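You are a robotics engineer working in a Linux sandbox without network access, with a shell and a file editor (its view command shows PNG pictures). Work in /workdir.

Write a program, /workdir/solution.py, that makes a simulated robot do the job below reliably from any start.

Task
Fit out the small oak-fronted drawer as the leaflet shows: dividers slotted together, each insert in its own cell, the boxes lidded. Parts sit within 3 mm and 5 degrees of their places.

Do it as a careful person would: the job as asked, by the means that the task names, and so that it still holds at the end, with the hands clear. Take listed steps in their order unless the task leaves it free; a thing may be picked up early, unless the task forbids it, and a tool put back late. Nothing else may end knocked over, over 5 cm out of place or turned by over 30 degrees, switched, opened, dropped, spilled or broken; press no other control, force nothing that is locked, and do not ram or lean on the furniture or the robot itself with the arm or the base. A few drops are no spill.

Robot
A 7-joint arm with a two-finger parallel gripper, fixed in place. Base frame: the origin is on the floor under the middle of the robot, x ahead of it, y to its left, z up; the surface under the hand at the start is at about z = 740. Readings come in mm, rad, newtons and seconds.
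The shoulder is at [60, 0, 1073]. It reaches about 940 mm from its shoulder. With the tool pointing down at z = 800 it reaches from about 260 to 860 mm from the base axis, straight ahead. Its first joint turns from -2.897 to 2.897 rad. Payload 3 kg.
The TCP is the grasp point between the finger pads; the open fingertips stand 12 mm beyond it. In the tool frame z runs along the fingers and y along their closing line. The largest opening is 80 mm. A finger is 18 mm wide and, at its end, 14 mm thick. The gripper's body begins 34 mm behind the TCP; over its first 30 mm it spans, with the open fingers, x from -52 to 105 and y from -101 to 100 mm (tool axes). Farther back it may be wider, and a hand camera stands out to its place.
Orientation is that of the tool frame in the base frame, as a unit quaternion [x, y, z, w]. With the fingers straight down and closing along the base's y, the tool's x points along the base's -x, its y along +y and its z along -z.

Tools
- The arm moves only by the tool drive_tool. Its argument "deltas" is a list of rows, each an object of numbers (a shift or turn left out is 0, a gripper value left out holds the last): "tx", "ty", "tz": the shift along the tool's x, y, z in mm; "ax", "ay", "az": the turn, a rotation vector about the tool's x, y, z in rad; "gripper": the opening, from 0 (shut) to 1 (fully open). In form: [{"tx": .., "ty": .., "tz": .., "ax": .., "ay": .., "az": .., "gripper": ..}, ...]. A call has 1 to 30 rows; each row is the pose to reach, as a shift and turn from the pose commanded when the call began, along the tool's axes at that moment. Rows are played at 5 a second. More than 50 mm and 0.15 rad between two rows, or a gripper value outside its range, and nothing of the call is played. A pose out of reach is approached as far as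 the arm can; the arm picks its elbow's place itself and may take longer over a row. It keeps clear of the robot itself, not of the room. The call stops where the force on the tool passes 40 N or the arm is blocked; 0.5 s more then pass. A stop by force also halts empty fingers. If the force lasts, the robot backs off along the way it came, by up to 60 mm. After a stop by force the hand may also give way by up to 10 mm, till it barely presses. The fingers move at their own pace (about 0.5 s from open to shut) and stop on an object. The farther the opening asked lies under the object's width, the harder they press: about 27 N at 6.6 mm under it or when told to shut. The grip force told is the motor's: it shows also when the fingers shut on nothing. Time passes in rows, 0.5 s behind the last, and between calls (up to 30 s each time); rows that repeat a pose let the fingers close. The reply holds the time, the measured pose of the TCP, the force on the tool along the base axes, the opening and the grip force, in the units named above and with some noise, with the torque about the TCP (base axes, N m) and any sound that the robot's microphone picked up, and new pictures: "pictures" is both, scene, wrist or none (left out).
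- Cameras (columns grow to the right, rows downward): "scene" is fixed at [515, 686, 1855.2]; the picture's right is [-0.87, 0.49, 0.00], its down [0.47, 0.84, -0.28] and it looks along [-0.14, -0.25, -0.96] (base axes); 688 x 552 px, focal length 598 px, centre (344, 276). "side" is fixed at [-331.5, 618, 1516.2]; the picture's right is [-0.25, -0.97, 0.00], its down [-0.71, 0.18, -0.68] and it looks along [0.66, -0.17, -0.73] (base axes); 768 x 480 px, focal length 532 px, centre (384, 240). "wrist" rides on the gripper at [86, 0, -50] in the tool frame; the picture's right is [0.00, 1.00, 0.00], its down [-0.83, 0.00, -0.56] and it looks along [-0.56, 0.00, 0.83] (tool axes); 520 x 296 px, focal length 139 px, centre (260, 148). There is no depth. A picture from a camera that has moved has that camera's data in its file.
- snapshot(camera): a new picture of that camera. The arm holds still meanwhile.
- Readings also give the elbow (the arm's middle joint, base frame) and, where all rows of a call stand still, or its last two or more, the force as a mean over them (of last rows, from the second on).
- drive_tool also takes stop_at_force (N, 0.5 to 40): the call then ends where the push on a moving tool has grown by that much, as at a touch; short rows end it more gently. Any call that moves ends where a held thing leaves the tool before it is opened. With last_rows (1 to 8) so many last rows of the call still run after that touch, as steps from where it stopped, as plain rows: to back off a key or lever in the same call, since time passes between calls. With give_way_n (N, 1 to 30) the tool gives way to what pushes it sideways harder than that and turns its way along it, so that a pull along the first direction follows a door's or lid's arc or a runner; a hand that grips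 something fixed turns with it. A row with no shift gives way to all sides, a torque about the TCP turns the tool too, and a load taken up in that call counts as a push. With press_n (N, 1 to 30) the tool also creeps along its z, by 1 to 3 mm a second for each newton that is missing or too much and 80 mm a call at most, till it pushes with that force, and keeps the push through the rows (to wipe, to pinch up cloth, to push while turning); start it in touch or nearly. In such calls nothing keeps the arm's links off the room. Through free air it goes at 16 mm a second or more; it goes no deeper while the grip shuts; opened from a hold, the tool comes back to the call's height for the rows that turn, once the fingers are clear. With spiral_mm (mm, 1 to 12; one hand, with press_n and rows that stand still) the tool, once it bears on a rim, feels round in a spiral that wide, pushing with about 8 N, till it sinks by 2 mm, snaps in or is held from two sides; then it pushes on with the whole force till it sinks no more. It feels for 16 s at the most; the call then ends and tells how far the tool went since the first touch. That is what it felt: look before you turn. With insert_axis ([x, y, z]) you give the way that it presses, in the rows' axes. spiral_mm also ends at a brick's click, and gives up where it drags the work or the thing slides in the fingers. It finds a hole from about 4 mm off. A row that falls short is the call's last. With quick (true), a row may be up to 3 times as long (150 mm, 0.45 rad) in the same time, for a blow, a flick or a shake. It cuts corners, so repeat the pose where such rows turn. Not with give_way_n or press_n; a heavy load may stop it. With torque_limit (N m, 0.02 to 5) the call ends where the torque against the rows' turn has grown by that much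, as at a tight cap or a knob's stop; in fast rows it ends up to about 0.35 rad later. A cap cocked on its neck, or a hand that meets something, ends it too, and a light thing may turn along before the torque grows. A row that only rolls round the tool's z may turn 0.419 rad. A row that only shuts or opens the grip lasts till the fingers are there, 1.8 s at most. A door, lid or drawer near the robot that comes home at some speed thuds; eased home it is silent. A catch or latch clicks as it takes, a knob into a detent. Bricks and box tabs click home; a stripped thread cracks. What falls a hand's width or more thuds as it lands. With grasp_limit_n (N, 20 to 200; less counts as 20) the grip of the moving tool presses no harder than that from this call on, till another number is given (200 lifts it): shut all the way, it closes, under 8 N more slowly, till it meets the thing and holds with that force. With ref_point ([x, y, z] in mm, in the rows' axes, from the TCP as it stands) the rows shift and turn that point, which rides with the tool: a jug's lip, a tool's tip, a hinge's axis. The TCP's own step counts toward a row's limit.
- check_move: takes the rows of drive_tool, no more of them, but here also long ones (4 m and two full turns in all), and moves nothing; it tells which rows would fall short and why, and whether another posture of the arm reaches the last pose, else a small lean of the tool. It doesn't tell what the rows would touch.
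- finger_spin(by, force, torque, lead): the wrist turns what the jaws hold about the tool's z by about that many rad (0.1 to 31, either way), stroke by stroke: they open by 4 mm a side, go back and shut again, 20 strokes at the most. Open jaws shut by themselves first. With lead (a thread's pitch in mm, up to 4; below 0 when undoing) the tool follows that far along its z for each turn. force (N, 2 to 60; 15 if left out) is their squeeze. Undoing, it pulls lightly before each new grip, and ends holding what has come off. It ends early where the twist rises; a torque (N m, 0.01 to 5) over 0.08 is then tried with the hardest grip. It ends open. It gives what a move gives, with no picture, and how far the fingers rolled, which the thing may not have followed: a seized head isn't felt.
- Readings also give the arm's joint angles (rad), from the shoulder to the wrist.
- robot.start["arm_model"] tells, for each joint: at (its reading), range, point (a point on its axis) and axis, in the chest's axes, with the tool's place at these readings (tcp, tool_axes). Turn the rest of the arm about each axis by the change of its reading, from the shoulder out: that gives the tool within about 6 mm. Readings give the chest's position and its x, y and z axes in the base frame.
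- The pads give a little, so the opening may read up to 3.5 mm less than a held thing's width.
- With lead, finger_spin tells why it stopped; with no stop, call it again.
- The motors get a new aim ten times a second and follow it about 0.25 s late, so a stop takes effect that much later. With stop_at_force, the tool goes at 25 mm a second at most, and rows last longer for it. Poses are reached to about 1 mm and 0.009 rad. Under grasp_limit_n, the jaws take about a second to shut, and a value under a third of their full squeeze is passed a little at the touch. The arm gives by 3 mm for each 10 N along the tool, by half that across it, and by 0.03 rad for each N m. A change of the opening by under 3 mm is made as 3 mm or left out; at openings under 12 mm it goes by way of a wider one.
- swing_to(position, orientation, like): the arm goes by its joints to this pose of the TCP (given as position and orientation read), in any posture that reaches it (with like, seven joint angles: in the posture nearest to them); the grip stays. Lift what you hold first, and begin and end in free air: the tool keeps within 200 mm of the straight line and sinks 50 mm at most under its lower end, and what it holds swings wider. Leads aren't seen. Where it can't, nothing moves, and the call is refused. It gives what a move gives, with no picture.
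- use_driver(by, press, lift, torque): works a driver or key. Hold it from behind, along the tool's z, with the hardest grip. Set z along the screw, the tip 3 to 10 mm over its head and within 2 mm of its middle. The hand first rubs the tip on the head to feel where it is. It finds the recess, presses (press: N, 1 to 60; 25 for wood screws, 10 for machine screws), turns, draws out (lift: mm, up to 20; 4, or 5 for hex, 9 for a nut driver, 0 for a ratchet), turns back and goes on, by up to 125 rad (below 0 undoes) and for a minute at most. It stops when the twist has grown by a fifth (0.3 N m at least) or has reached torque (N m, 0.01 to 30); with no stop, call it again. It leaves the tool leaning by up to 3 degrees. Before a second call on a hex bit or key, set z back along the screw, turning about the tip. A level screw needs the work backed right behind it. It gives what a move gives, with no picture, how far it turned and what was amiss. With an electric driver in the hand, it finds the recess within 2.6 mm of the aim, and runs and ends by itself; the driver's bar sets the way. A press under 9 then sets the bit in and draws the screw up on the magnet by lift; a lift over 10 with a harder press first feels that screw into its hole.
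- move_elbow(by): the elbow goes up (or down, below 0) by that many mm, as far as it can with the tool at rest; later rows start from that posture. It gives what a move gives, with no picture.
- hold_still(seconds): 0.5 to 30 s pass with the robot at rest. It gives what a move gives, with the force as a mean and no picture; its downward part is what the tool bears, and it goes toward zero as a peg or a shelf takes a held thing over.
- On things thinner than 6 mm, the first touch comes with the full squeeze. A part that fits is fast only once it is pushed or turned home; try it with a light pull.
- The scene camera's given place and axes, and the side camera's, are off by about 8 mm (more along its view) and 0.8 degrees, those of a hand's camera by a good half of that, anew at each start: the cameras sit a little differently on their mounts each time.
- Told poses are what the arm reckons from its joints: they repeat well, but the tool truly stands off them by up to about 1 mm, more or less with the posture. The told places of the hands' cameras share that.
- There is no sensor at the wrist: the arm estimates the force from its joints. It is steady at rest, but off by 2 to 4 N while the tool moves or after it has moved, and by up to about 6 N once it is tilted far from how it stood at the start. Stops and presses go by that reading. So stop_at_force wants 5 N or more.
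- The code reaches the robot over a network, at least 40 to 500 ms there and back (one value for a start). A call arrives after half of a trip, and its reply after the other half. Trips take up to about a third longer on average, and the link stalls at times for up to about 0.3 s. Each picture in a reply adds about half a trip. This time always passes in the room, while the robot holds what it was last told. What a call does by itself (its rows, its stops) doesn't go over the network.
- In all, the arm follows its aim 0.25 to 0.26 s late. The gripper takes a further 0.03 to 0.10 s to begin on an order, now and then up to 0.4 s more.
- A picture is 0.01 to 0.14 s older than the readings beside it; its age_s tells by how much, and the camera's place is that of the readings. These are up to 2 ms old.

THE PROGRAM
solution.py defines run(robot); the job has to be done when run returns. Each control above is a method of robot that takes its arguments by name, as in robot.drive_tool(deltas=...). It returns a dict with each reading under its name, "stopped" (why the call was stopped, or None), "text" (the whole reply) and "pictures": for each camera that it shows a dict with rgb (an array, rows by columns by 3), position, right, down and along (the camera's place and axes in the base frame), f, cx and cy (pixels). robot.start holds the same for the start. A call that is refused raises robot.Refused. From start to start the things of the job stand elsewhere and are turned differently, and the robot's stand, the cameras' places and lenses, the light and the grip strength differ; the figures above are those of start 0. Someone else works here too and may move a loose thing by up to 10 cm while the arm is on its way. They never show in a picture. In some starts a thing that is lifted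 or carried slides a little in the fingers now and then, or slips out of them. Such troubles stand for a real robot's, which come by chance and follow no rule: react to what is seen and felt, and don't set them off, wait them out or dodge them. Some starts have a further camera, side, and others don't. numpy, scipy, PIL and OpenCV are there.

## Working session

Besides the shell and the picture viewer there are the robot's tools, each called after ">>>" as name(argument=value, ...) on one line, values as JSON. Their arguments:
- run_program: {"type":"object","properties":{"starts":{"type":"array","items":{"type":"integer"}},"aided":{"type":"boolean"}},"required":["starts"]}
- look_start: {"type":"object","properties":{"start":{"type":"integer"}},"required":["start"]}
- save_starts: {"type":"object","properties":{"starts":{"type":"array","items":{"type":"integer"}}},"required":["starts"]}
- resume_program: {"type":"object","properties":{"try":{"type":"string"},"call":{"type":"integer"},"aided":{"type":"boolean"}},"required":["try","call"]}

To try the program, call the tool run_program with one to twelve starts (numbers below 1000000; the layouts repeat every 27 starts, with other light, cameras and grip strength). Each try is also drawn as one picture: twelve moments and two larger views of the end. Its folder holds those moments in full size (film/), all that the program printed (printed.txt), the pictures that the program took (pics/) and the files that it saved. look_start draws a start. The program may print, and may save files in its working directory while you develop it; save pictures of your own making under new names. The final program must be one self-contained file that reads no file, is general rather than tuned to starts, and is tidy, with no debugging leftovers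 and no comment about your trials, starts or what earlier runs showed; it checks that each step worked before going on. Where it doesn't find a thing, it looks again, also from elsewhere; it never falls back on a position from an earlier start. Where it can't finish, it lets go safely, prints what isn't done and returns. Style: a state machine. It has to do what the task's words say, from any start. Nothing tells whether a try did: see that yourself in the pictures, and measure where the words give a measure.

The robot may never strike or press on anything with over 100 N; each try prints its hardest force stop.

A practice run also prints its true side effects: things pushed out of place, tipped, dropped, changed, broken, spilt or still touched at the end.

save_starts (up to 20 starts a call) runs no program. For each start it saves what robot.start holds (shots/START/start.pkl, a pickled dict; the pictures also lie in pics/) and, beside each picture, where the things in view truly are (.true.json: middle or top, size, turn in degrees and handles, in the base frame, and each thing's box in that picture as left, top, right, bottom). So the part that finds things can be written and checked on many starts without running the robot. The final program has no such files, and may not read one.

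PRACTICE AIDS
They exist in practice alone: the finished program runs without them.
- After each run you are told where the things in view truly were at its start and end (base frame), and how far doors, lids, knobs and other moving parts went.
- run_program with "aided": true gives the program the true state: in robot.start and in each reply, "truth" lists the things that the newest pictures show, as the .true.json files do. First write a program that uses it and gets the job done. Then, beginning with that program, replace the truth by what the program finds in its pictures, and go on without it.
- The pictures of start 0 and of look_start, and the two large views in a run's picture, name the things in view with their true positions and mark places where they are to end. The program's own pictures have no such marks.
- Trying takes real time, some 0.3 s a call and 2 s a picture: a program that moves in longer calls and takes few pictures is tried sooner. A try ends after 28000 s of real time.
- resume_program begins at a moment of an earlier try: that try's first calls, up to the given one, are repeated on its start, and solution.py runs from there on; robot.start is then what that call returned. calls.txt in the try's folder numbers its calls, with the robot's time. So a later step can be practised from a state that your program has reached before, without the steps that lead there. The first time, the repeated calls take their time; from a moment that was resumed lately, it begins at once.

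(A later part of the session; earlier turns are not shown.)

```bash
cd /workdir && cat src/50_arm.py src/60_plan.py
```

```text
# ---------------------------------------------------------------------- arm

SHOULDER = np.array([60.0, 0.0, 1073.0])
STEP_KEYS = ("tx", "ty", "tz", "ax", "ay", "az")


def hand_pose(point, yaw, tilt=0.0):
    """Fingers down at a point. The camera looks toward yaw; tilt leans the fingers that way."""
    return flat(*point, yaw) @ turn("y", 180 - tilt)


def hand_yaw(pose):
    """The hand's yaw, unwrapped to where the last joint has it."""
    low = heading(pose[:3, 3] - SHOULDER) - 135
    return (heading(pose[:3, 1]) - 90 - low) % 360 + low


def way_out(pose):
    """The steepest way up from a pose along which the pads slide past what is between them."""
    up = (0, 0, 1) - pose[2, 1] * pose[:3, 1]
    return up / np.linalg.norm(up)


def wrist_turn(pose):
    """How far the last joint is turned from where the camera looks away from the shoulder, in degrees."""
    reaching_out = lean(pose) < 128 and pose[:2, 2] @ (pose[:3, 3] - SHOULDER)[:2] > 0
    return (heading(place(inverse(pose), SHOULDER - (0, 0, 1500 * reaching_out))) + 135) % 360 - 135


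def reach_margin(pose):
    """How many mm or degrees the arm has to spare at a pose, with its elbow up. Below 0 it falls short."""
    x, y, z = place(inverse(pose), SHOULDER)
    stretch = np.hypot(np.hypot(x, y) - 88, z + 207)
    hub = (place(pose, (0, 0, -207)) - SHOULDER)[:2]
    inward = -pose[:2, 2] @ hub / np.linalg.norm(hub)
    return min(715 - stretch, np.linalg.norm(hub) - 255, wrist_turn(pose) + 105, 200 - wrist_turn(pose),
               4 * (lean(pose) - 105), 200 * (0.75 - inward))


def between(a, b, step=40.0):
    """Poses from a (left out) to b, turning the way that the last joint allows."""
    yaws = hand_yaw(a), hand_yaw(b)
    tips = [to_step(turn("z", -yaw) @ pose @ turn("y", 180))[3:] for yaw, pose in zip(yaws, (a, b))]
    angle = np.hypot(np.radians(yaws[1] - yaws[0]), np.linalg.norm(tips[1] - tips[0]))
    count = int(np.ceil(max(gap_to(a, b) / step, angle / 0.125, 1)))
    return [flat(*(a[:3, 3] * (1 - k) + b[:3, 3] * k), yaws[0] * (1 - k) + yaws[1] * k)
            @ from_step(np.r_[0, 0, 0, tips[0] * (1 - k) + tips[1] * k]) @ turn("y", 180)
            for k in np.arange(1, count + 1) / count]


def mismatch(a, b):
    """How far two poses are apart, in mm and hundredths of a rad."""
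    return float(np.linalg.norm(to_step(inverse(a) @ b) * (1, 1, 1, 100, 100, 100)))


class Arm:
    """The robot's tools in terms of poses in the base frame."""

    def __init__(self, robot):
        self.robot = robot
        self.mount = None  # from the wrist camera's told pose to its true one, once that is known
        self.camera_samples = []
        self.read(robot.start)
        self.aim = self.pose  # the pose last commanded, from which rows are reckoned
        self.aim_samples = 1  # how many readings bear it out

    def read(self, reply):
        self.reply = reply
        self.pose = frame(reply["position"], Rotation.from_quat(reply["orientation"]).as_matrix())
        self.gap = reply["finger_gap"]
        self.force = np.array(reply["contact_force"], float)
        self.stopped = reply["stopped"]

    def play(self, poses, opening=None, **options):
        """Plays poses as rows. False if the call was stopped or fell short."""
        for first in range(0, len(poses), 30):
            part = poses[first:first + 30]
            rows = [dict(zip(STEP_KEYS, map(float, to_step(inverse(self.aim) @ pose)))) for pose in part]
            if opening is not None:
                for row in rows:
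                    row["gripper"] = float(np.clip(opening / 80, 0, 1))
            self.read(self.robot.drive_tool(deltas=rows, **options))
            if self.stopped or "press_n" in options or mismatch(self.pose, part[-1]) > 8:
                self.aim, self.aim_samples = self.pose, 1
                return False
            self.aim = part[-1]
        return True

    def move(self, *targets, step=40.0, **options):
        """Goes through free air to each target in a straight line. False if the last was not reached."""
        poses = [self.aim]
        for target in targets:
            poses += between(poses[-1], target, step)
        if not self.play(poses[1:] + poses[-1:], **options):
            return False
        self.aim_samples = min(self.aim_samples + 1, 7)
        self.aim = self.aim @ from_step(to_step(inverse(self.aim) @ self.pose) / self.aim_samples)
        return True

    def raise_elbow(self):
        """Brings the elbow back over the line from the shoulder to the wrist, where it has drifted off."""
        hub = place(self.pose, (0, 0, -207)) - SHOULDER
        aside = place(turn("z", -heading(hub)), np.subtract(self.reply["elbow"], SHOULDER))[1]
        if abs(aside) > 90:
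            self.read(self.robot.move_elbow(by=80))
            dbg("elbow", aside, place(turn("z", -heading(hub)), np.subtract(self.reply["elbow"], SHOULDER))[1], self.reply["joint angles"])  #DEV

    def grip(self, opening):
        self.play([self.aim] * 3, opening=opening)

    def view(self, camera="wrist"):
        """A view of the newest picture, or of a new one."""
        if camera not in self.reply["pictures"]:
            self.reply = dict(self.reply, pictures=self.robot.snapshot(camera=camera)["pictures"])
        picture = self.reply["pictures"][camera]
        if camera != "wrist":
            return View(picture)
        view = View(picture, self.mount)
        self.camera_samples.append(to_step(inverse(self.pose) @ view.told))
        view.hand_in_camera = inverse(from_step(np.mean(self.camera_samples, 0)) @ inverse(view.told) @ view.pose)
        view.riders = [(np.eye(4), grown(hand_boxes(self.gap)[:7], [2] * 6 + [0]))]
        return view


# ----------------------------------------------------------------- planning

CARRY_HEIGHT = TABLE + 112  # of the lowest point: above the oak front and the cups


class Slot:
    """Where a part belongs, in the drawer's frame."""

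    def __init__(self, kind, x, y, yaw=0, foot=FLOOR):
        self.kind, self.pose, self.part, self.tries = kind, flat(x, y, foot, yaw), None, 0

    def __str__(self):
        return f"{self.kind} at ({self.pose[0, 3]:.0f}, {self.pose[1, 3]:.0f})"


def leaflet_steps():
    """The leaflet's steps, in their order."""
    def cell(column, row):
        return (column - 1.5) * PITCH, (row - 1) * PITCH

    boxes = [cell(2, 0), cell(3, 1), cell(1, 1)]
    return ([Slot("long divider", 0, y) for y in (-PITCH / 2, PITCH / 2)]
            + [Slot("short divider", x, 0, 90) for x in (PITCH, 0, -PITCH)]
            + [Slot("box", *xy) for xy in boxes]
            + [Slot("lid", *xy, foot=FLOOR + 50) for xy in boxes]
            + [Slot("stand", *cell(0, 0)), Slot("block", *cell(1, 2)), Slot("block", *cell(2, 2))]
            + [Slot("cup", *cell(0, 2)), Slot("cup", *cell(3, 2))])


class Grip(NamedTuple):
    height: float  # of the grasp point over the part's foot
    width: float
    yaw_step: float
    offset: float = 0.0  # toward the camera, which then sees a divider's end or notch
    aside: float = 0.0  # along the closing line, to pinch a wall
    roll: float = 0.0  # of the open fingers against the part, which tips up as they shut
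    hinge: float = 0.0  # the height about which it tips
    leeway: float = 0.0  # how far off its middle the part may be held to reach it
    drop: float = 3.0  # the most that it may be let go above its seat; below 0 the grip is not for seating it
    face: float = 0.0  # 90 or -90 for a divider that lies on that face, and is taken by its edges

    def hand(self, yaw, tilt, nearer, shut=False):
        """The hand in the part's frame."""
        height = self.height + 12 * np.cos(np.radians(tilt)) + 9 * np.sin(np.radians(abs(tilt))) - 12
        base = shift(z=DIVIDER_HEIGHT / 2 * (self.face != 0)) @ turn("x", self.face) @ turn("z", yaw)
        return (base @ shift(0, self.aside, self.hinge) @ turn("x", 0 if shut else -self.roll)
                @ hand_pose((-self.offset - nearer, 0, height - abs(nearer) / 4 - self.hinge), 0, tilt))

    def opening(self, side):
        """The opening that leaves so much room on each side of the part."""
        return self.width + 2 * (side + (self.height - self.hinge) * abs(np.sin(np.radians(self.roll))))


def divider_grips(offset, drop):
    offsets = (offset, -45, 45, -75, 75)
    return ([Grip(37 if roll else 33, 6, 180, x, roll=roll, drop=drop if x == offset else -1)
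             for x in offsets for roll in (0, -14, 14, -26, 26)]
            + [Grip(10, DIVIDER_HEIGHT, 180, x, face=face, drop=-1) for x in offsets for face in (-90, 90)])


def grip_table(eye):
    """The grips for each kind. A divider is held so that the camera, at x = eye on the hand, sees its end."""
    offset = float(np.clip(SHORT_END - 5 - eye, 2, 22))
    return {"long divider": divider_grips(offset, 27), "short divider": divider_grips(offset, 21),
            "box": [Grip(54, 58, 90, leeway=16)] + [Grip(52, 3.5, 90, aside=27.25 * side, roll=roll * side, hinge=52)
                                                    for side in (-1, 1) for roll in (0, 12, 24)],
            "lid": [Grip(26, 16, 15)], "block": [Grip(60, 14, 15)], "stand": [Grip(60, 15, 15)],
            "cup": [Grip(75, 58, 15, leeway=4)]}


TILTS = (0, -10, 10, -20, 20, -30, 30, -38, 38, -46, -60)


class Plan(NamedTuple):
    part: Body
    grip: Grip
    take: np.ndarray  # the open hand in the part's frame
    hold: np.ndarray  # and the shut hand
    opening: float
    twist: float  # of the part against its goal, by its symmetry
    cost: float
    spot: np.ndarray = None  # where to set the part down, if it cannot go to its seat at once


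def clearance(hand, gap, points, limit=30.0):
    """How far the hand stays from the table and from points of other things, up to a limit."""
    boxes = hand_boxes(gap)
    local = place(inverse(hand), points)
    local = local[(np.abs(local - (30, 0, -139)) < np.add((85, 104, 151), limit)).all(1)]
    room = box_distance(local, boxes).min() if len(local) else limit
    return min(room, limit, place(hand, corners(boxes))[:, 2].min() - TABLE + 4)


def hull_of(bodies):
    return np.vstack([np.zeros((0, 3))] + [place(body.pose, body.shape.hull) for body in bodies])


def approach_room(hand, gap, points):
    """The clearance along the way in to a pose."""
    return min(clearance(shift(*way * way_out(hand)) @ hand, gap, points, 14.0) for way in (0, 15, 35, 70, 115))


def least_drop(hand, grip, points, most):
    """How far above a pose the hand has to stop to keep clear as it lets go. None if that is too far."""
    return next((drop for drop in np.arange(0, most + 0.1, 1.5)
                 if approach_room(shift(z=drop) @ hand, grip.width + 8, points) >= 1.5), None)


def strain(hand):
    """A cost that grows toward the limits of the arm, and is infinite beyond them."""
    margin = min(reach_margin(hand), reach_margin(shift(*100 * way_out(hand)) @ hand))
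    return np.inf if margin < 0 else max(20 - margin, 0) / 5 + abs(wrist_turn(hand) - 40) / 100


def free_spots(part, others):
    """Free places in easy reach, the nearest first. They lie between things on the table, and so on it."""
    standing = hull_of([part, *others])
    outline = cv2.convexHull(standing[standing[:, 2] < TABLE + 10, :2].astype(np.float32))
    around, spots = hull_of(others)[:, :2], []
    for step in itertools.product(np.arange(-420, 421, 30.0), repeat=2):
        point = part.pose[:2, 3] + step
        if (np.hypot(*step) > 60 and 400 < np.linalg.norm(point - SHOULDER[:2]) < 780
                and cv2.pointPolygonTest(outline, point.tolist(), False) > 0
                and gap_to(others[0].pose, flat(*point, TABLE, 0)) > 200
                and np.linalg.norm(around - point, axis=1).min() > 56):
            spots.append(flat(*point, TABLE, heading(part.pose[:3, 0])))
    return sorted(spots, key=lambda spot: gap_to(spot, part.pose))


def look_poses(point, distance, yaws, tilts):
    """Hand poses in reach from which the wrist camera looks at a point."""
    for tilt, yaw in itertools.product(tilts, yaws):
        hand = hand_pose(point, heading(point - SHOULDER) + yaw, tilt) @ shift(-86, 0, 50)
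        hand = hand @ shift(0.56 * distance, 0, -0.83 * distance)
        if reach_margin(hand) > 10:
            yield hand


class Planner:
    """Chooses which part to take next, how to hold it, and where to set it."""

    def __init__(self, eye):
        self.grips = grip_table(eye)
        self.barred = []  # hand poses at which a grasp has failed: taken only for want of better ones
        self.homes = {}  # for each kind, the last place on the table or in the rack that a part was taken from

    def grasps(self, part):
        """Ways to hold a part, as (cost, grip, open hand, shut hand), the cheapest first."""
        options = []
        for grip in self.grips[part.kind]:
            for yaw, tilt in itertools.product(np.arange(0, 360, grip.yaw_step), TILTS):
                for nearer in {0, grip.leeway * np.sign(tilt)}:
                    take = grip.hand(yaw, tilt, nearer)
                    hand = part.pose @ take
                    if hand[2, 2] > -0.25:
                        continue
                    tried = sum(gap_to(hand, other) < 6 and np.allclose(hand[:3, :3], other[:3, :3], atol=0.1)
                                for other in self.barred)
                    oddness = (abs(tilt) + abs(grip.roll) + abs(nearer) + 2 * abs(grip.aside) + abs(grip.offset) / 4
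                               + max(125 - lean(hand), 0) * 2 + max(-tilt, 0) * (grip.offset != 0)) / 8
                    options.append((strain(hand) + oddness + 5 * tried, grip, take, grip.hand(yaw, tilt, nearer, True)))
        return sorted((option for option in options if option[0] < np.inf), key=lambda option: option[0])

    def move(self, part, goal, scene, seating=True):
        """The best way to take a part and set it at a goal, clear of the scene. None if there is none."""
        around, own = hull_of([body for body in scene if body is not part]), hull_of([part])
        plan = None
        for cost, grip, take, hold in self.grasps(part):
            if plan and cost >= plan.cost:
                break
            if seating and grip.drop < 0:
                continue
            room, opening = max((min(approach_room(part.pose @ take, grip.opening(side), around),
                                     approach_room(part.pose @ take, grip.opening(side), own) + 6,
                                     side + 3), grip.opening(side)) for side in (11, 6, 4))
            if room < 1.5 or box_distance(place(inverse(hold), part.shape.hull), hand_boxes(80)[6:]).min() < 0:
                continue
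            cost += (14 - room) / 2.5 + 3 * max(4 - room, 0)
            for twist in part.shape.twists:
                hand = goal @ turn("z", twist) @ hold
                total, limit = cost + strain(hand), plan.cost if plan else np.inf
                drop = least_drop(hand, grip, around, grip.drop if seating else 0) if total < limit else None
                if drop is not None and total + drop / 3 < limit:
                    plan = Plan(part, grip, take, hold, opening, twist, total + drop / 3, None if seating else goal)
        return plan

    def aside(self, part, wanted, goal, scene):
        """A way to set a part down elsewhere, after which the wanted part can go to its goal. None if there is none."""
        others = [body for body in scene if body is not part]
        for spot in ([self.homes[part.kind]] if part.fallen else []) + free_spots(part, others)[:25]:
            plan, moved = self.move(part, spot, others, seating=False), Body(part.shape, spot)
            if plan and self.move(moved if part is wanted else wanted, goal, [*others, moved]):
                return plan
        return None

    def righting(self, divider, goal, scene):
        """A way to get a fallen divider into its rack, or else flat onto the oak front. None if there is none.

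        There its top edge juts out, so that a finger can get under it.
        """
        others, home = [body for body in scene if body is not divider], self.homes[divider.kind]
        plan = self.move(divider, home, others, seating=False)
        if plan:
            return plan
        options = []
        for x in (0, -50, 50, -90, 90):
            laid = Body(divider.shape, scene[0].pose @ shift(x, OAK_MIDDLE + 16, OAK_TOP + 3) @ turn("x", 90))
            plan = self.move(divider, laid.pose, others, seating=False)
            after = plan and (self.move(laid, goal, others) or self.move(laid, home, others, seating=False))
            if after:
                options.append((-plan.cost - after.cost - 10 * (after.spot is not None) - abs(x) / 50, plan))
        return best(options)[1] if options else None

    def step(self, kind, goal, loose, scene):
        """The next move toward a goal: straight there, or else a part or its neighbour to a better place.

        A fallen part comes first.
        """
        for fallen in (True, False):
            parts = [body for body in loose if body.kind == kind and body.fallen == fallen]
            plans = [self.move(part, goal, scene) for part in parts]
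            if any(plans):
                return min(filter(None, plans), key=lambda plan: plan.cost + gap_to(plan.part.pose, goal) / 500)
            pairs = [(body, part) for part in parts for body in loose
                     if "divider" not in body.kind and gap_to(body.pose, part.pose) < 200]
            pairs.sort(key=lambda pair: gap_to(pair[0].pose, pair[1].pose))
            plans = itertools.chain((self.righting(part, goal, scene) for part in parts if fallen and "divider" in kind),
                                    (self.aside(body, part, goal, scene) for body, part in pairs))
            plan = next(filter(None, plans), None)
            if plan:
                return plan
        return None
```

```bash
cd /workdir && sed -n 1,330p src/70_job.py
```

```text
# ---------------------------------------------------------------------- job

# Rounds of looks for loose parts: x and y in the drawer's frame, distance, and yaw against the bearing.
SURVEYS = (((0, 60, 330, 0), (-300, 0, 260, 0), (270, -70, 330, 0), (300, 200, 330, 0), (480, 20, 330, 0)),
           ((-300, -30, 260, 70), (0, -150, 330, 0), (60, 170, 330, 80), (350, 330, 330, -50)),
           ((450, -80, 330, 80), (280, 60, 330, 100), (-300, 200, 330, 0), (-480, 0, 330, 0)))
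# Places round the seat to look at a held part from, in mm toward the camera and sideways.
HOVERS = ((35, 0), (-70, 0), (-40, 0), (0, 45), (0, -45), (20, 0))
# How far a divider is set off its computed line, each time that it has caught on its way in.
ACROSS = (0, 0, 0.8, -0.8, 0, 0)
HOVER = CARRY_HEIGHT - TABLE - WALL_TOP
FITTED = spread(2, 3, 3, 3)  # of a part that may lie in any way
TIPPED = 0.04  # rad, of a divider in the fingers
TRIES = 8


class Stuck(Exception):
    """The job cannot go on."""


class Job:
    """A state machine: each state is a method that returns the next state."""

    def __init__(self, robot):
        self.arm = Arm(robot)
        self.slots = leaflet_steps()
        self.fixed, self.loose = [], []  # the drawer and the leaflet; parts not yet in place
        self.planner = self.slot = self.part = self.plan = None
        self.held = None  # the part's pose in the tool frame while it is in the fingers
        self.origin = None  # the poses of the part and the hand where it was taken
        self.lost = None  # a part that has to be searched for, where it was last known to be
        self.bias = np.eye(4)  # from the arm's reckoning to what the camera shows at the drawer
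        self.restarts = 0
        self.catches = 0  # how often the held part has caught on its way in
        self.tip = 0.0  # how far the held divider seems tipped in the fingers, in rad
        self.levelled = False  # whether the held divider has been levelled since then
        self.felt = False  # whether the part was felt to reach its seat

    def run(self):
        state = self.find_drawer
        while state:
            dbg("STATE", state.__name__, self.arm.reply["t"], "call", len(getattr(self.arm.robot, "log", [0])) - 1)  #DEV
            try:
                state = state()
            except (Stuck, self.arm.robot.Refused) as trouble:
                print("Cannot go on:", trouble)
                state = {self.give_up: self.finish, self.finish: None}.get(state, self.give_up)
        left = [str(slot) for slot in self.slots if not slot.part]
        print("Not done: " + "; ".join(left) if left else "The drawer is fitted out.")

    # ---- what is known

    @property
    def drawer(self):
        return self.fixed[0]

    @property
    def placed(self):
        return [slot.part for slot in self.slots if slot.part]

    @property
    def scene(self):
        return self.fixed + self.placed + self.loose

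    def others(self, part):
        return [body for body in self.scene if body is not part]

    def missing(self, kind):
        """How many parts of a kind a survey should find. A lost divider is left to the search."""
        known = self.scene + [self.lost] * bool(self.lost and "divider" in self.lost.kind)
        return sum(slot.kind == kind for slot in self.slots) - sum(body.kind == kind for body in known)

    def holding(self):
        width = self.plan.grip.width
        return max(width - 4, 1.2) < self.arm.gap < width + 2.5

    def box_under(self, slot):
        """The slot of the box that a lid's slot lies on. None for other slots."""
        boxes = [other for other in self.slots if other.kind == "box" and slot.kind == "lid"]
        return min(boxes, key=lambda other: gap_to(other.pose, slot.pose), default=None)

    def seat_of(self, slot):
        """Where a slot's part is to stand: on its box, or midway between its cell's sides as they are."""
        seat = self.drawer.pose @ slot.pose
        if slot.kind == "lid":
            box = self.box_under(slot).part
            yaw = (heading(box.pose[:3, 0]) - heading(seat[:3, 0]) + 45) % 90 - 45
            return flat(*box.pose[:2, 3], seat[2, 3], heading(seat[:3, 0]) + yaw)
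        for side in self.slots:
            if side.part and "divider" in side.kind and "divider" not in slot.kind:
                across = place(inverse(side.pose), slot.pose[:3, 3])[1]
                if abs(across) < PITCH:
                    there = place(inverse(side.part.pose), seat[:3, 3] + (0, 0, DIVIDER_HEIGHT))[1]
                    seat = shift(*side.part.pose[:3, 1] * (1, 1, 0) * (np.copysign(across, there) - there) / 2) @ seat
        return seat

    def hover(self):
        """Where the held part is measured: over its seat, or a divider with its end beyond the drawer."""
        hand = self.hand_over_seat(HOVER)
        beyond = shift(*place(turn("z", hand_yaw(hand)), (-45, 0, 0))) @ hand
        return beyond if self.part.kind == "short divider" and self.room([beyond]) >= 10 else hand

    def hand_over_seat(self, height, along=0.0, across=0.0):
        """The hand's pose that has the held part over its seat, its foot at a height over the drawer's walls."""
        seat = self.seat_of(self.slot) @ turn("z", self.plan.twist)
        over = shift(z=TABLE + WALL_TOP + height - seat[2, 3]) @ seat @ shift(along, across)
        return inverse(self.bias) @ over @ inverse(self.held)

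    # ---- moving

    def room(self, poses):
        """How far the hand and its load stay from the leaflet and from the arm's limits, up to 20 mm."""
        board = hull_of(self.fixed[1:])
        rooms = [min(clearance(pose, 80, board, 20.0), 20 + 3 * reach_margin(pose)) for pose in poses]
        if self.held is not None and len(board):
            rooms += [box_distance(place(inverse(pose @ self.held), board), self.part.shape.boxes).min()
                      for pose in poses]
        return min(rooms)

    def travel(self, target, **options):
        """Goes up, across and down to a pose, around the leaflet. False if it did not get there."""
        arm, load = self.arm, corners(hand_boxes(80))
        if self.held is not None:
            load = np.vstack([load, place(self.held, corners(self.part.shape.boxes))])

        def raised(pose):
            return shift(z=max(CARRY_HEIGHT - place(pose, load)[:, 2].min(), 0)) @ pose

        def drawn_in(pose, radius):
            out = (pose[:3, 3] - SHOULDER) * (1, 1, 0)
            return shift(*out * min(radius / np.linalg.norm(out) - 1, 0)) @ pose

        def room(route):
            return self.room([pose for a, b in zip(route, route[1:]) for pose in between(a, b)])

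        start, end = raised(arm.aim), raised(target)
        routes = [[start, end]] + [[start, drawn_in(start, r), drawn_in(end, r), end] for r in (700, 600, 500, 400)]
        route = next((route for route in routes if room(route) >= 20), None) or max(routes, key=room)
        if room(route) < 20 or len(route) > 2: dbg("route", len(route), room(route))  #DEV
        return arm.move(*route, target, **options)

    def feel(self, way, force, step=5.0, pushes=4):
        """Goes a straight way, unless something bears the hand first. Returns how much of it is left."""
        arm, left = self.arm, np.linalg.norm(way)
        goal, along = arm.aim[:3, 3] + way, way / max(left, 1e-6)
        for _ in range(pushes):
            before, steps = left, np.linspace(0, left, 2 + int(left / step))[1:]
            arrived = arm.play([shift(*k * along) @ arm.aim for k in (*steps, left)], stop_at_force=force)
            left = (goal - arm.pose[:3, 3]) @ along
            if not arrived: dbg("lower", left, arm.force, arm.stopped[:40])  #DEV
            if arrived or not 2.5 < left < before - 1.5:
                break
        return left

    def lower(self, height, force, **options):
        return self.feel(np.array((0, 0, min(height - self.arm.aim[2, 3], -0.1))), force, **options)

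    def come_down(self, top):
        """Brings the held part to a pose over the drawer, from straight above. False if it touched something."""
        above = shift(z=HOVER - 7) @ top
        if gap_to(self.arm.aim, above) > 20:
            self.arm.move(above, step=20)
        return self.arm.move(shift(z=15) @ top, top, step=12, stop_at_force=12)

    def rise(self):
        """Takes the empty hand up out of the way, and opens it."""
        self.held = None
        self.arm.move(shift(*45 * way_out(self.arm.aim)) @ self.arm.aim, step=15)
        self.arm.move(shift(z=30) @ self.arm.aim, opening=80, pictures="wrist")

    def let_go(self):
        self.arm.grip(max(self.arm.gap + 9, 14))
        self.rise()

    # ---- looking

    def look_at(self, point, distance, yaws=(0, 40, -40, 90), tilts=(-25, -12, 0, 12, 30)):
        """A wrist view of a point of the base frame, from a clear pose. None if there is no such pose."""
        points = hull_of(self.scene)
        for hand in look_poses(point, distance, yaws, tilts):
            if clearance(hand, 80, points) >= 25 and self.travel(hand, opening=80, pictures="wrist"):
                return self.arm.view()
        return None

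    def follow_drawer(self, view):
        """Keeps up with the drawer and all that is in it, should it have been pushed."""
        drawer, before = self.drawer, self.drawer.pose
        score = refine(drawer, [view], self.others(self.part), spread(3, 0, 0, 1), (6, 4, 2.5, 1.5), loose=False)
        if score < 0.4:
            found = find(DRAWER, [view], [], before[:3, 3], 130, cell=4, count=6, enough=score + 0.1)
            drawer.pose = found[0].pose if found else drawer.pose if score > 0.25 else before
        move, drawer.pose = drawer.pose @ inverse(before), before
        points = place(before, corners(DRAWER.boxes))
        if np.abs(place(move, points) - points).max() > 2:
            dbg("DRAWER MOVED", score, to_step(inverse(before) @ move @ before) * MRAD)  #DEV
            for body in [drawer, *self.placed]:
                body.pose = move @ body.pose

    def sight(self, views, boxes=()):
        """Corrects the poses of views on the drawer, fitting the dividers and the given boxes along."""
        self.follow_drawer(views[-1])
        reckoned, dividers = views[-1].pose, [body for body in self.placed if "divider" in body.kind]
        freedoms = ([Freedom([view], spread(1.2, 1.2, 0.25, 0.25)) for view in views]
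                    + [Freedom([body], (0.3, 0.4, 0.1, 0.008, 0, 0.003)) for body in dividers]
                    + [Freedom([body], spread(0.8, 0, 0, 1.2)) for body in boxes])
        seen = fit(views, [self.drawer, *dividers, *boxes], freedoms, self.others(self.part))
        self.bias = views[-1].pose @ inverse(reckoned)
        dbg("sight", support(seen), *[(f.step * f.sigma * MRAD).round(1) for f in freedoms[:len(views)] + freedoms[len(views) + len(dividers):]])  #DEV
        for view in views[-2:-1]: show("sight", view, seen)  #DEV

    def look_in_hand(self, views):
        """Measures how the part sits in the fingers."""
        shape = self.part.shape
        if "divider" in shape.kind:
            held, self.tip = divider_in_hand(shape.kind, self.held, views[0], 6 if self.levelled else 1.2)
            if self.levelled or abs(self.tip) < TIPPED:
                self.held = held
        else:
            twirl = 0.03 if self.plan.grip.yaw_step < shape.period else 0.005
            self.held = pose_in_hand(shape, self.held, views, twirl)
        for view in views:
            view.riders = view.riders + [(self.held, grown(shape.boxes, 1.5))]

    def sits(self, slot, part, views, guesses=()):
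        """Whether views show a part in its seat, not above it or at another guess. Sets its pose and score."""
        seat, scene, shape = self.seat_of(slot), self.others(part), part.shape
        if slot.kind == "lid":
            shape = shape.only(shape.edges[:, 2] >= shape.level)
        home = best_fit(shape, views, scene, [seat], spread(1, 0.4, 0, 1.5))
        other = best_fit(shape, views, scene, [shift(z=z) @ seat for z in (0, 5, 14, 25)] + [*guesses], FITTED)
        points = corners(shape.boxes)
        off = max(np.abs(place(other[1], points) - place(seat, points))[:, 2].max(), gap_to(other[1], seat) / 2)
        margin = 0.03 if not self.felt else 0.08 if slot.kind == "lid" else 0.2
        seated = other[0] < home[0] + margin or off < 3.5
        part.score, part.pose = home if seated else other
        dbg("sits", slot, len(views), seated, home[0], to_step(inverse(seat) @ home[1])[[0, 1, 2, 5]] * [1, 1, 1, 1e3], other[0], off, (to_step(inverse(seat) @ other[1]) * MRAD).round(1))  #DEV
        for view in views[:4] if guesses else views[-1:]: show("sits", view, [Edges(view, part, scene).measure(1.5)])  #DEV
        return seated

    def gather(self, views, enough):
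        """Adds the missing parts that views show well enough to the loose ones."""
        middle = place(self.drawer.pose, (50, 50, 0))
        for kind, shape in SHAPES.items():
            if self.missing(kind):
                foot, cell = (TABLE + RACK, 2.5) if "divider" in kind else (TABLE, 3.0)
                self.loose += find(shape, views, self.scene, middle, 600, self.missing(kind), foot, cell, enough=enough)

    # ---- states

    def find_drawer(self):
        """Finds the drawer in any picture, then makes sure of it from above."""
        arm = self.arm
        for bearing in (None, 0, 60, -60, 110):
            if bearing is not None:
                self.travel(hand_pose(place(turn("z", bearing), (450, 0, TABLE + 320)), bearing), pictures="both")
            found = [body for camera in list(arm.reply["pictures"])
                     for body in find(DRAWER, [arm.view(camera)], [], (300, 0), 900, cell=6, count=6, enough=0.3)]
            if found:
                centre = max(found, key=lambda body: body.score).pose[:3, 3]
                view = self.look_at(centre, 400)
                self.fixed = find(DRAWER, [view], [], centre, 120, cell=4, count=6, enough=0.3) if view else []
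            if self.fixed:
                return self.find_leaflet
        raise Stuck("the drawer was not found")

    def find_leaflet(self):
        """Finds the leaflet's board, which the hand has to keep clear of."""
        behind, views = place(self.drawer.pose, (0, 200, 0)), [self.arm.view()]
        for yaw in (0, 50, -50, None):
            self.fixed[1:] = find(LEAFLET, views, self.fixed[:1], behind, 220, cell=5)
            if self.fixed[1:] or yaw is None:
                break
            views += filter(None, [self.look_at(behind, 450, [yaw])])
        dbg("fixed", len(views), [(b.kind, round(b.score, 2), to_step(b.pose)[[0, 1, 5]]) for b in self.fixed])  #DEV
        return self.calibrate

    def calibrate(self):
        """Finds how the wrist camera sits on its mount, from views of the drawer from all round."""
        arm = self.arm
        views = [self.look_at(place(self.drawer.pose, (x, 0, 35)), 190, (yaw, yaw + 20, yaw - 20), (-12, 0, 12))
                 for x, yaw in ((60, -70), (-90, 10), (90, 10), (-60, 90), (0, 165))]
        views = [view for view in views if view]
        if len(views) < 3:
            raise Stuck("the drawer cannot be seen from enough sides")
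        score, arm.mount, self.drawer.pose = find_mount(views, self.drawer)
        dbg("mount", len(views), to_step(arm.mount) * MRAD, [round(score, 2)], to_step(self.drawer.pose) * MRAD)  #DEV
        if score > 0.45:
            self.planner = Planner(inverse(arm.view().hand_in_camera)[0, 3])
            return self.survey
        self.restarts, self.fixed, arm.mount = self.restarts + 1, [], None
        if self.restarts == 3:
            raise Stuck("the drawer does not look as expected")
        return self.find_drawer

    def survey(self):
        """Finds all parts that are not in place, looking from more places while any is missing."""
        self.loose, views = [body for body in self.loose if body.fallen], []
        for looks in SURVEYS:
            for x, y, distance, yaw in looks:
                point = place(self.drawer.pose, (x, y, 0))
                views += filter(None, [self.look_at(point, distance, (yaw, yaw + 40, yaw - 40))])
            if not views:
                continue
            self.follow_drawer(views[0])
            behind = place(self.drawer.pose, (0, 200, 0))
            self.fixed[1:] = find(LEAFLET, views, self.fixed[:1], behind, 220, cell=5) or self.fixed[1:]
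            self.gather(views, 0.55)
            self.gather(views, 0.22)
            dbg("survey", len(views), [(b.kind[:2], round(b.score, 2), *b.pose[:2, 3].round()) for b in self.loose])  #DEV
            for body in [body for body in self.loose if body.score <= 0.55 and not body.fallen]:
                close = list(filter(None, [self.look_at(body.pose[:3, 3], 210)]))
                views += close
                if close and (score := refine(body, close, self.scene)) < 0.35:
                    self.loose.remove(body)
                dbg("doubt", body.kind, body.score, close and score)  #DEV
            if not any(self.missing(kind) for kind in SHAPES):
                break
        return self.choose

    def choose(self):
        """Takes up the leaflet's next step, with the part that is easiest to get."""
        self.slot = next((slot for slot in self.slots if not slot.part), None)
        if not self.slot:
            return self.inspect
        self.slot.tries += 1
        if self.slot.tries > TRIES:
            raise Stuck(f"the {self.slot} was not found, reached or got in, in {TRIES} tries")
        self.arm.raise_elbow()
        self.plan = self.planner.step(self.slot.kind, self.seat_of(self.slot), self.loose, self.scene)
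        if not self.plan:
```

```bash
cd /workdir && sed -n 331,660p src/70_job.py; cat devrun.py devlog.py build.sh devcfg.json
```

```text
            dbg("NO PLAN", self.slot)  #DEV
            return self.search if self.lost and self.slot.tries % 2 else self.survey
        self.part = self.plan.part
        dbg("plan", self.slot, self.part.pose[:3, 3], "FALLEN" * bool(self.part.fallen), "ASIDE" * (self.plan.spot is not None), [round(float(v), 1) for v in self.plan[4:7]], "lean", 180 - lean(self.part.pose @ self.plan.take), self.plan.grip[3:6], self.plan.grip.face, "margin", reach_margin(self.part.pose @ self.plan.take))  #DEV
        return self.approach

    def approach(self):
        """Goes above the part and looks at it and its neighbours again, as they may have been moved."""
        part, hand = self.part, self.part.pose @ self.plan.take
        if not self.travel(shift(*75 * way_out(hand)) @ hand, opening=80, pictures="wrist"):
            self.planner.barred.append(hand)
            return self.choose
        view, scene, moved = self.arm.view(), self.scene, False
        for body in sorted(self.loose, key=lambda body: gap_to(body.pose, part.pose)):
            before = body.pose
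            in_sight = view.sees(place(before, body.shape.edges[:, :3]), scene).mean()
            if body.fallen or body is not part and (gap_to(before, part.pose) > 220 or in_sight < 0.3):
                continue
            score = refine(body, [view], scene, spread(3, 0, 0, 3), (6, 4, 2.5, 1.5), loose=False)
            if body is part or score < 0.5: dbg("approach", body.kind, body is part, score, in_sight, to_step(inverse(before) @ body.pose) * MRAD)  #DEV
            if score < (0.55 if body is part else 0.3):
                show("moved", view, [Edges(view, body, scene).measure(2)])  #DEV
                found = find(body.shape, [view], self.others(body), before[:3, 3], 130, foot=before[2, 3],
                             enough=max(score + 0.1, 0.4))
                dbg("refind", [(b.score, to_step(inverse(before) @ b.pose)) for b in found])  #DEV
                if found or score < 0.3:
                    body.pose = found[0].pose if found else before
                if body is part and not found and score < 0.3:
                    return self.survey
            moved |= gap_to(before, body.pose) > 6 or np.linalg.norm(to_step(inverse(before) @ body.pose)[3:]) > 0.15
        return self.choose if moved else self.grasp

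    def grasp(self):
        """Lowers the open fingers round the part, makes sure that it is there, and takes it."""
        arm, part, plan = self.arm, self.part, self.plan
        hand, fallen = part.pose @ plan.take, part.fallen
        self.planner.barred.append(hand)
        if (not arm.move(shift(*70 * way_out(hand)) @ hand, opening=plan.opening)
                or self.feel(hand[:3, 3] - arm.aim[:3, 3], 10, step=10) > 3):
            return self.back_off
        for look in range(4):
            view = arm.view()
            sigma, reaches = (spread(0.7, 0.5, 0.3, 0.3), (3, 2)) if fallen else (spread(2, 0.7, 0, 2), (6, 4, 2.5, 1.5))
            score = refine(part, [view], self.scene, sigma, reaches, loose=False)
            error = to_step(inverse(view.hand) @ part.pose @ plan.take)
            show("grasp", view, [Edges(view, part, self.scene).measure(1.5)])  #DEV
            dbg("grasp", score, error * MRAD)  #DEV
            if score < 0.15 and not fallen or np.abs(error[:3]).max() > (12 if look < 3 else 3):
                return self.back_off
            if np.abs(error[:3]).max() < 1.5 or look == 3:
                break
            arm.move(arm.pose @ shift(*error[:3]), stop_at_force=10, pictures="wrist")
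        arm.grip(0)
        dbg("gap", arm.gap, arm.force, arm.reply["grip_force"])  #DEV
        if not self.holding():
            arm.grip(max(plan.opening, arm.gap + 9))
            return self.back_off
        self.planner.barred.pop()
        # Closing fingers centre the part, and square it unless it is round where they meet it.
        error *= (1, 0, 1, 1, 1, 1) if plan.grip.yaw_step < 90 else (1, 0, 1, 0, 1, 0)
        self.held, self.origin, self.bias = from_step(error) @ inverse(plan.hold), (part.pose, arm.pose), np.eye(4)
        self.catches, self.levelled, self.felt = 0, False, False
        if not fallen:
            self.planner.homes[part.kind] = part.pose
        return self.carry

    def back_off(self):
        """Rises from a grasp that has failed, to look anew."""
        self.rise()
        if not self.part.fallen:
            return self.survey
        self.lost = self.part
        return self.search

    def carry(self):
        """Lifts the part and brings it over its place."""
        arm, plan = self.arm, self.plan
        if plan.spot is None:
            target = self.hover()
        else:
            target = shift(z=40) @ plan.spot @ turn("z", plan.twist) @ inverse(self.held)
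        arrived = arm.move(shift(z=24) @ arm.aim, step=8) and self.travel(target, step=30, pictures="wrist")
        if not self.holding():
            return self.recover
        if not arrived:
            return self.put_back
        return self.measure if plan.spot is None else self.set_aside

    def set_aside(self):
        """Sets the part down on the free spot below it."""
        arm, spot = self.arm, self.plan.spot @ turn("z", self.plan.twist)
        if not self.plan.grip.face:
            self.look_in_hand([arm.view()])
        hand = spot @ inverse(self.held)
        arm.move(shift(z=35) @ hand)
        left = self.lower(hand[2, 3] - 1, 8)
        if not self.holding():
            return self.recover
        if left > 10:
            return self.put_back
        self.let_go()
        self.part.pose = spot
        if not self.part.fallen:
            return self.choose
        self.lost = self.part
        return self.search

    def put_back(self):
        """Returns the part to where it was taken, or a fallen one to where it stood, to try another grasp."""
        part, spots = self.part, [self.origin[0]]
        if part.fallen and self.plan.spot is None:
            spots = [self.planner.homes[part.kind] @ turn("z", twist) for twist in part.shape.twists]
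        self.planner.barred.append(self.origin[1])
        part.pose = min(spots, key=lambda spot: strain(spot @ inverse(self.held)))
        hand = part.pose @ inverse(self.held)
        self.travel(shift(z=40) @ hand, step=30)
        if self.holding():
            self.lower(hand[2, 3] - 1, 8)
        if not self.holding():
            return self.recover
        self.let_go()
        return self.choose

    def recover(self):
        """Rises from where the part has slipped out of the fingers."""
        self.lost = self.part
        self.lost.pose = self.arm.pose @ self.held
        dbg("SLIP", self.part.kind, self.lost.pose[:3, 3] - self.origin[0][:3, 3], place(inverse(self.drawer.pose), self.lost.pose[:3, 3]))  #DEV
        self.rise()
        return self.search

    def search(self):
        """Looks from all round at where the lost part was, and finds it however it lies."""
        part, last = self.lost, self.lost.pose
        point = np.r_[place(last, part.shape.middle)[:2], TABLE + 35]
        self.loose = [body for body in self.loose if body is not part]
        for distance, radius in ((200, 30), (300, 110)):
            views = [self.look_at(point, distance, (yaw, yaw + 20, yaw - 20), (-12, 0, 12, 30))
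                     for yaw in (-75, -20, 40, 100, 165)]
            views = [view for view in views if view]
            if not views:
                continue
            if gap_to(last, self.drawer.pose) < 200:
                self.sight(views)
            dump(self, views, part, last)  #DEV
            guesses = [self.origin[0], last, *tumbled(part.shape, views, self.scene, last, radius)]
            if part.kind != self.slot.kind:
                part.score, part.pose = best_fit(part.shape, views, self.scene, guesses, FITTED)
            elif self.sits(self.slot, part, views, guesses) and (self.felt or part.score > 0.4):
                self.lost = None
                return self.tick_off(part)
            dbg("SEARCH", len(views), part.score, place(part.pose, part.shape.middle), "lean", lean(part.pose), place(inverse(self.drawer.pose), place(part.pose, part.shape.middle)))  #DEV
            if part.score > 0.4:
                if not part.fallen:
                    part.pose = flat(*part.pose[:3, 3], heading(part.pose[:3, 0]))
                self.loose.append(part)
                self.lost, self.felt = None, False
                return self.choose
        part.pose = last
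        return self.survey

    def measure(self):
        """Looks at the held part, and in the same pictures at its seat. After a catch it looks from more places."""
        arm, hover, views = self.arm, self.hover(), []
        divider = "divider" in self.part.kind
        level = turn("z", hand_yaw(hover) + 180)
        hands = [shift(*place(level, (*offset, 0))) @ hover for offset in HOVERS if self.catches and not divider]
        for hand in [hand for hand in hands if self.room([hand]) >= 15][:2] + [hover]:
            arrived = gap_to(arm.pose, hand) < 3 or self.travel(hand, step=30, pictures="wrist")
            if not self.holding():
                return self.recover
            views.append(arm.view())
        if not arrived:
            return self.put_back
        self.look_in_hand(views)
        below = self.box_under(self.slot)
        if below:
            below.part.pose = self.seat_of(below)
        self.sight(views, [below.part] if below else [])
        doubtful = abs(self.tip) > TIPPED or self.part.fallen
        if not divider:
            return self.insert
        return self.level if doubtful and not self.levelled else self.thread

    def level(self):
        """Stands a divider on the oak front or a side wall within the loosened fingers, and grips it anew."""
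        arm, slot = self.arm, self.slot.pose
        if self.part.kind == "long divider":
            rest = shift(0, OAK_MIDDLE, OAK_TOP)
        else:
            rest = flat(np.copysign(HALF_WIDTH + WALL / 2 + 1, slot[0, 3] - 1), 6, WALL_TOP, 90)
        hand = inverse(self.bias) @ self.drawer.pose @ rest @ turn("z", self.plan.twist) @ inverse(self.held)
        over = shift(z=60) @ hand
        arrived = arm.move(shift(z=max(over[2, 3] - arm.aim[2, 3], 0)) @ arm.aim, over, shift(z=35) @ hand, step=30)
        left = self.lower(hand[2, 3], 12) if arrived else np.inf
        dbg("LEVEL", left, arm.force)  #DEV
        if self.holding() and left < 16:
            arm.grip(arm.gap + 7)
            arm.move(hand, step=5, stop_at_force=12)
            arm.grip(0)
            self.held = inverse(shift(z=arm.pose[2, 3] - hand[2, 3]) @ hand) @ hand @ self.held
        self.levelled = True
        if self.holding():
            arm.move(shift(z=20) @ arm.aim, step=10)
        return self.measure if self.holding() else self.recover

    def thread(self):
        """Enters a divider end by end: the near end is felt to its groove's bottom, then the far end is lowered."""
        arm, across = self.arm, ACROSS[self.catches]
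        half, end = self.part.shape.hull[:, 0].max(), np.sign(self.held[0, 0])

        def hand(depth, rise, along):
            hinge = self.held @ shift(end * half, 0, depth)
            tipped = hinge @ turn("y", end * np.degrees(rise / 2 / half)) @ inverse(hinge)
            return self.hand_over_seat(-depth, end * along, across) @ tipped

        def lag():
            return end * (inverse(arm.pose @ self.held) @ arm.aim @ self.held)[0, 3]

        along = -4.0 if self.catches else -1.0
        if not (self.come_down(hand(-7, 12, along))
                and arm.play([hand(depth, 12, along) for depth in range(-4, 11, 2)], stop_at_force=12)):
            return self.withdraw
        for along in np.arange(along + 2.5, 7):
            arm.play([hand(10, 12, along)] * 2)
            dbg("push", along, lag())  #DEV
            if lag() > 1.1:
                break
        entered = arm.play([hand(10, rise, along) for rise in np.linspace(12, 0, 9)], stop_at_force=15)
        dbg("turned", lag(), to_step(inverse(arm.aim) @ arm.pose) * MRAD)  #DEV
        along -= lag() + 0.55
        if not (entered and arm.play([hand(depth, 0, along) for depth in (10, 12, 15, 17)], stop_at_force=12)):
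            return self.withdraw
        # An end that hangs on a wall takes little force, but bends the wrist and tips the divider in the fingers.
        bend = to_step(inverse(arm.aim @ self.held) @ arm.pose @ self.held)
        tip = divider_in_hand(self.part.kind, self.held, arm.view())[1] - self.tip
        dbg("thread", along, bend * MRAD, tip * 1e3)  #DEV
        return self.withdraw if bend[2] > 2.5 or abs(bend[4]) > 0.009 or abs(tip) > 0.03 else self.seat

    def insert(self):
        """Brings any other part to just over its place."""
        return self.seat if self.come_down(self.hand_over_seat(7)) else self.withdraw

    def seat(self):
        """Lowers the part to its seat by touch, feeling round for the way in where it meets a rim, and lets go."""
        arm, kind, grip = self.arm, self.slot.kind, self.plan.grip
        seat = self.hand_over_seat(self.slot.pose[2, 3] - WALL_TOP)
        drop = least_drop(self.bias @ seat, grip, hull_of(self.others(self.part)), grip.drop)
        drop = grip.drop if drop is None else drop
        press, enough = 0 if drop else 2, 1.6 + 0.15 * self.catches if kind == "lid" else 8
        left = self.lower(seat[2, 3] + drop - press, 6) - press
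        dbg("insert", left, "drop", drop, arm.force, arm.gap)  #DEV
        if left > enough and "divider" not in kind and self.holding():
            arm.play([arm.aim] * 3, press_n=8, spiral_mm=4, insert_axis=(-arm.aim[2, :3]).tolist())
            left = arm.pose[2, 3] - seat[2, 3] - drop
            dbg("SPIRAL", left, to_step(inverse(seat) @ arm.pose) * MRAD, arm.reply["text"].split("\n")[-1])  #DEV
        if left > enough or not self.holding():
            return self.withdraw
        self.felt = True
        self.let_go()
        return self.check

    def withdraw(self):
        """Lifts a part that has caught on its way in, to measure it again. A divider will have tipped."""
        arm, height = self.arm, self.hand_over_seat(HOVER + 15)[2, 3]
        dbg("CAUGHT", self.part.kind, self.catches, height - HOVER - 15 - arm.pose[2, 3])  #DEV
        self.catches += 1
        if self.holding():
            arm.move(shift(z=max(height - arm.aim[2, 3], 10)) @ arm.aim, step=10)
        if not self.holding():
            return self.recover
        if self.catches == len(ACROSS):
            return self.put_back
        return self.level if "divider" in self.part.kind else self.measure

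    def check(self):
        """Makes sure in two pictures that the part sits in its place."""
        part, slot, views = self.part, self.slot, [self.arm.view()]
        seat = part.pose = self.seat_of(slot)
        aside = wrist_turn(self.arm.pose) + np.array((70, -70, 110, -110, 0))
        views += filter(None, [self.look_at(place(seat, (0, 0, part.shape.level)), 150, aside, (0, -12, 12))])
        self.sight(views)
        if self.sits(slot, part, views) and (part.score > 0.45 or slot.kind != "lid" and "divider" not in slot.kind):
            self.loose.remove(part)
            return self.tick_off(part)
        self.lost, part.pose = part, seat
        return self.search

    def tick_off(self, part):
        self.slot.part, self.felt = part, False
        print(f"Placed the {self.slot}.")
        return self.choose

    def inspect(self):
        """Looks over the finished drawer, and takes up again what is out of its place."""
        views = [self.look_at(place(self.drawer.pose, (x, 0, 60)), 200, yaws, (0, -12, 12))
                 for x, yaws in ((-50, (-40, 0)), (50, (60, 0)))]
        views = [view for view in views if view]
        if views:
            self.sight(views)
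        self.felt = True
        for slot in self.slots:
            if views and "divider" not in slot.kind and slot.kind != "box" and slot.tries <= 3:
                if not self.sits(slot, slot.part, views):
                    self.slot, self.lost, slot.part = slot, slot.part, None
                    slot.tries += 1
                    return self.search
        return self.finish

    def give_up(self):
        """Sets down what is in the fingers."""
        if self.held is not None:
            self.put_back()
        return self.finish

    def finish(self):
        """Leaves the hand clear of everything."""
        self.arm.move(shift(z=max(TABLE + 230 - self.arm.aim[2, 3], 0)) @ self.arm.aim)
        return None


def run(robot):
    Job(robot).run()
import pickle, time, traceback, devlog, core, numpy as np, os, json
CFG=json.load(open('/workdir/devcfg.json'))
class Cap(BaseException): pass
class Rec:
    def __init__(s,r):
        s.r=r; s.start=r.start; s.Refused=r.Refused; s.log=[('start',{},dict(r.start))]; s.job=None; s.drops=0; s.origin=None
        s.rng=np.random.default_rng(int(r.start['pictures']['wrist']['rgb'].sum())+CFG.get('seed',0))
    def call(s,n,k):
        out=getattr(s.r,n)(**k); s.log.append((n,k,dict(out)))
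        if len(s.log)>CFG['cap']: raise Cap()
        if out.get('stopped') and 'as much as was asked' not in out['stopped'] or 'out of reach' in out.get('text','') and n!='move_elbow' or 'sound' in out.get('text',''): devlog.dbg('!! call',len(s.log)-1,out['stopped'],[l for l in out['text'].split('\n') if 'reach' in l or 'sound' in l],out['position'],out['finger_gap'])
        return out
    def __getattr__(s,n):
        def f(**k):
            j=s.job
            # practice only (aided tries): let a part fall on the way, to exercise the recovery
            if 'truth' in s.start and CFG.get('drop') and n=='drive_tool' and j.held is not None and len(k['deltas'])>7 and 'stop_at_force' not in k and s.origin is not j.origin:
                s.origin=j.origin
                if not j.part.fallen and j.slot.tries==1 and s.rng.random()<CFG['drop'].get(j.part.kind,0):
                    rows=k['deltas']; c=int(s.rng.integers(1,len(rows))); g=min((j.arm.gap+9)/80,1)
                    rows=[dict(r) for r in rows[:c+2]]
                    for r in rows[c:]: r['gripper']=g
                    s.call(n,dict(deltas=rows)); out=dict(s.call(n,dict(deltas=[{'gripper':0.}]*3))); out['stopped']='dev drop'; devlog.dbg('DEVDROP',j.part.kind,c,len(k['deltas']))
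                    return out
            return s.call(n,k)
        return f
def run(robot,cls=None):
    devlog.ON[0]=True; r=Rec(robot); t=time.process_time(); core.REC=r
    core.print=lambda *a: (devlog.dbg('PRINT',*a), None if a[0].startswith('Placed') else print(*[str(x)[:70] for x in a]))
    try: r.job=job=(cls or core.Job)(r); job.run()
    except Cap: print('CAP')
    except Exception: print(traceback.format_exc()[-700:])
    finally:
        pickle.dump(r.log,open('log.pkl','wb')); print('cpu',round(time.process_time()-t),'calls',len(r.log))
class Un(pickle.Unpickler):
    def find_class(s,m,n): return getattr(core,n) if m.startswith('core') else super().find_class(m,n)
def restore(job,robot):
    """put the job into the saved state that matches the moment resumed"""
    import glob
    for f in glob.glob('/workdir/states/*.pkl'):
        S=Un(open(f,'rb')).load()
        if abs(S['reply']['t']-robot.start['t'])<0.35 and np.allclose(S['reply']['position'],robot.start['position'],atol=.3): break
    else: raise Exception('no state')
    job.__dict__.update(S['job']); a=job.arm; a.mount,a.camera_samples,a.aim=S['mount'],S['samples'],S['aim']
    for b in job.scene+[job.lost]*bool(job.lost): b.shape={**core.SHAPES,'drawer':core.DRAWER,'leaflet':core.LEAFLET}[b.kind]
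    old=job.planner; job.planner=core.Planner(core.inverse(a.view().hand_in_camera)[0,3]); job.planner.barred,job.planner.homes=old.barred,old.homes
    return S['state']
import numpy as np, cv2, os
np.set_printoptions(precision=2,suppress=True,linewidth=200,legacy='1.25')
MRAD=np.array([1,1,1,1e3,1e3,1e3]); N=[0]; ON=[False]
def dbg(*a):
    if ON[0]:
        with open('dbg.txt','a') as f: print(*[round(float(x),2) if isinstance(x,(float,np.floating)) else x for x in a],file=f)
def show(tag,v,seen,k=2):
    if not ON[0]: return
    im=cv2.resize(v.rgb[...,::-1].copy(),None,fx=k,fy=k,interpolation=cv2.INTER_CUBIC)
    for e in seen:
        if e.view is not v or not len(e.points): continue
        for a,m,c in zip(e.pixels(e.points),e.misses(),e.contrast):
            cv2.circle(im,tuple(np.clip((a+.5)*k-.5,-9,9999).round().astype(int).tolist()),1,(255,128,0) if c<.04 else (0,255,0) if abs(m)<.6 else (0,0,255),-1)
    N[0]+=1; cv2.imwrite(f'ov{N[0]:03d}_{tag}.jpg',im[::-1,::-1]); dbg('  pic',N[0])
def dump(job,views,part,last):
    if not ON[0]: return
    import pickle
    N[0]+=1; V=[dict(rgb=v.rgb,pose=v.pose,hic=v.hand_in_camera,f=v.focal,c=v.centre) for v in views]
    pickle.dump(dict(views=V,kind=part.kind,last=last,scene=[(b.kind,b.pose) for b in job.scene],origin=job.origin[0],homes=job.planner.homes,seat=job.seat_of(job.slot),nloose=len(job.loose),truth=job.arm.reply.get('truth')),open(f'search{N[0]:03d}.pkl','wb')); dbg('  dump',N[0])
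#!/bin/sh
cd /workdir; cat src/[0-9]*.py > core.py; python3 -c "import core"
{"cap":520,"drop":{"long divider":0.4,"short divider":0.4,"box":0.3,"lid":0.3,"stand":0.5,"block":0.4,"cup":0.5}}
```

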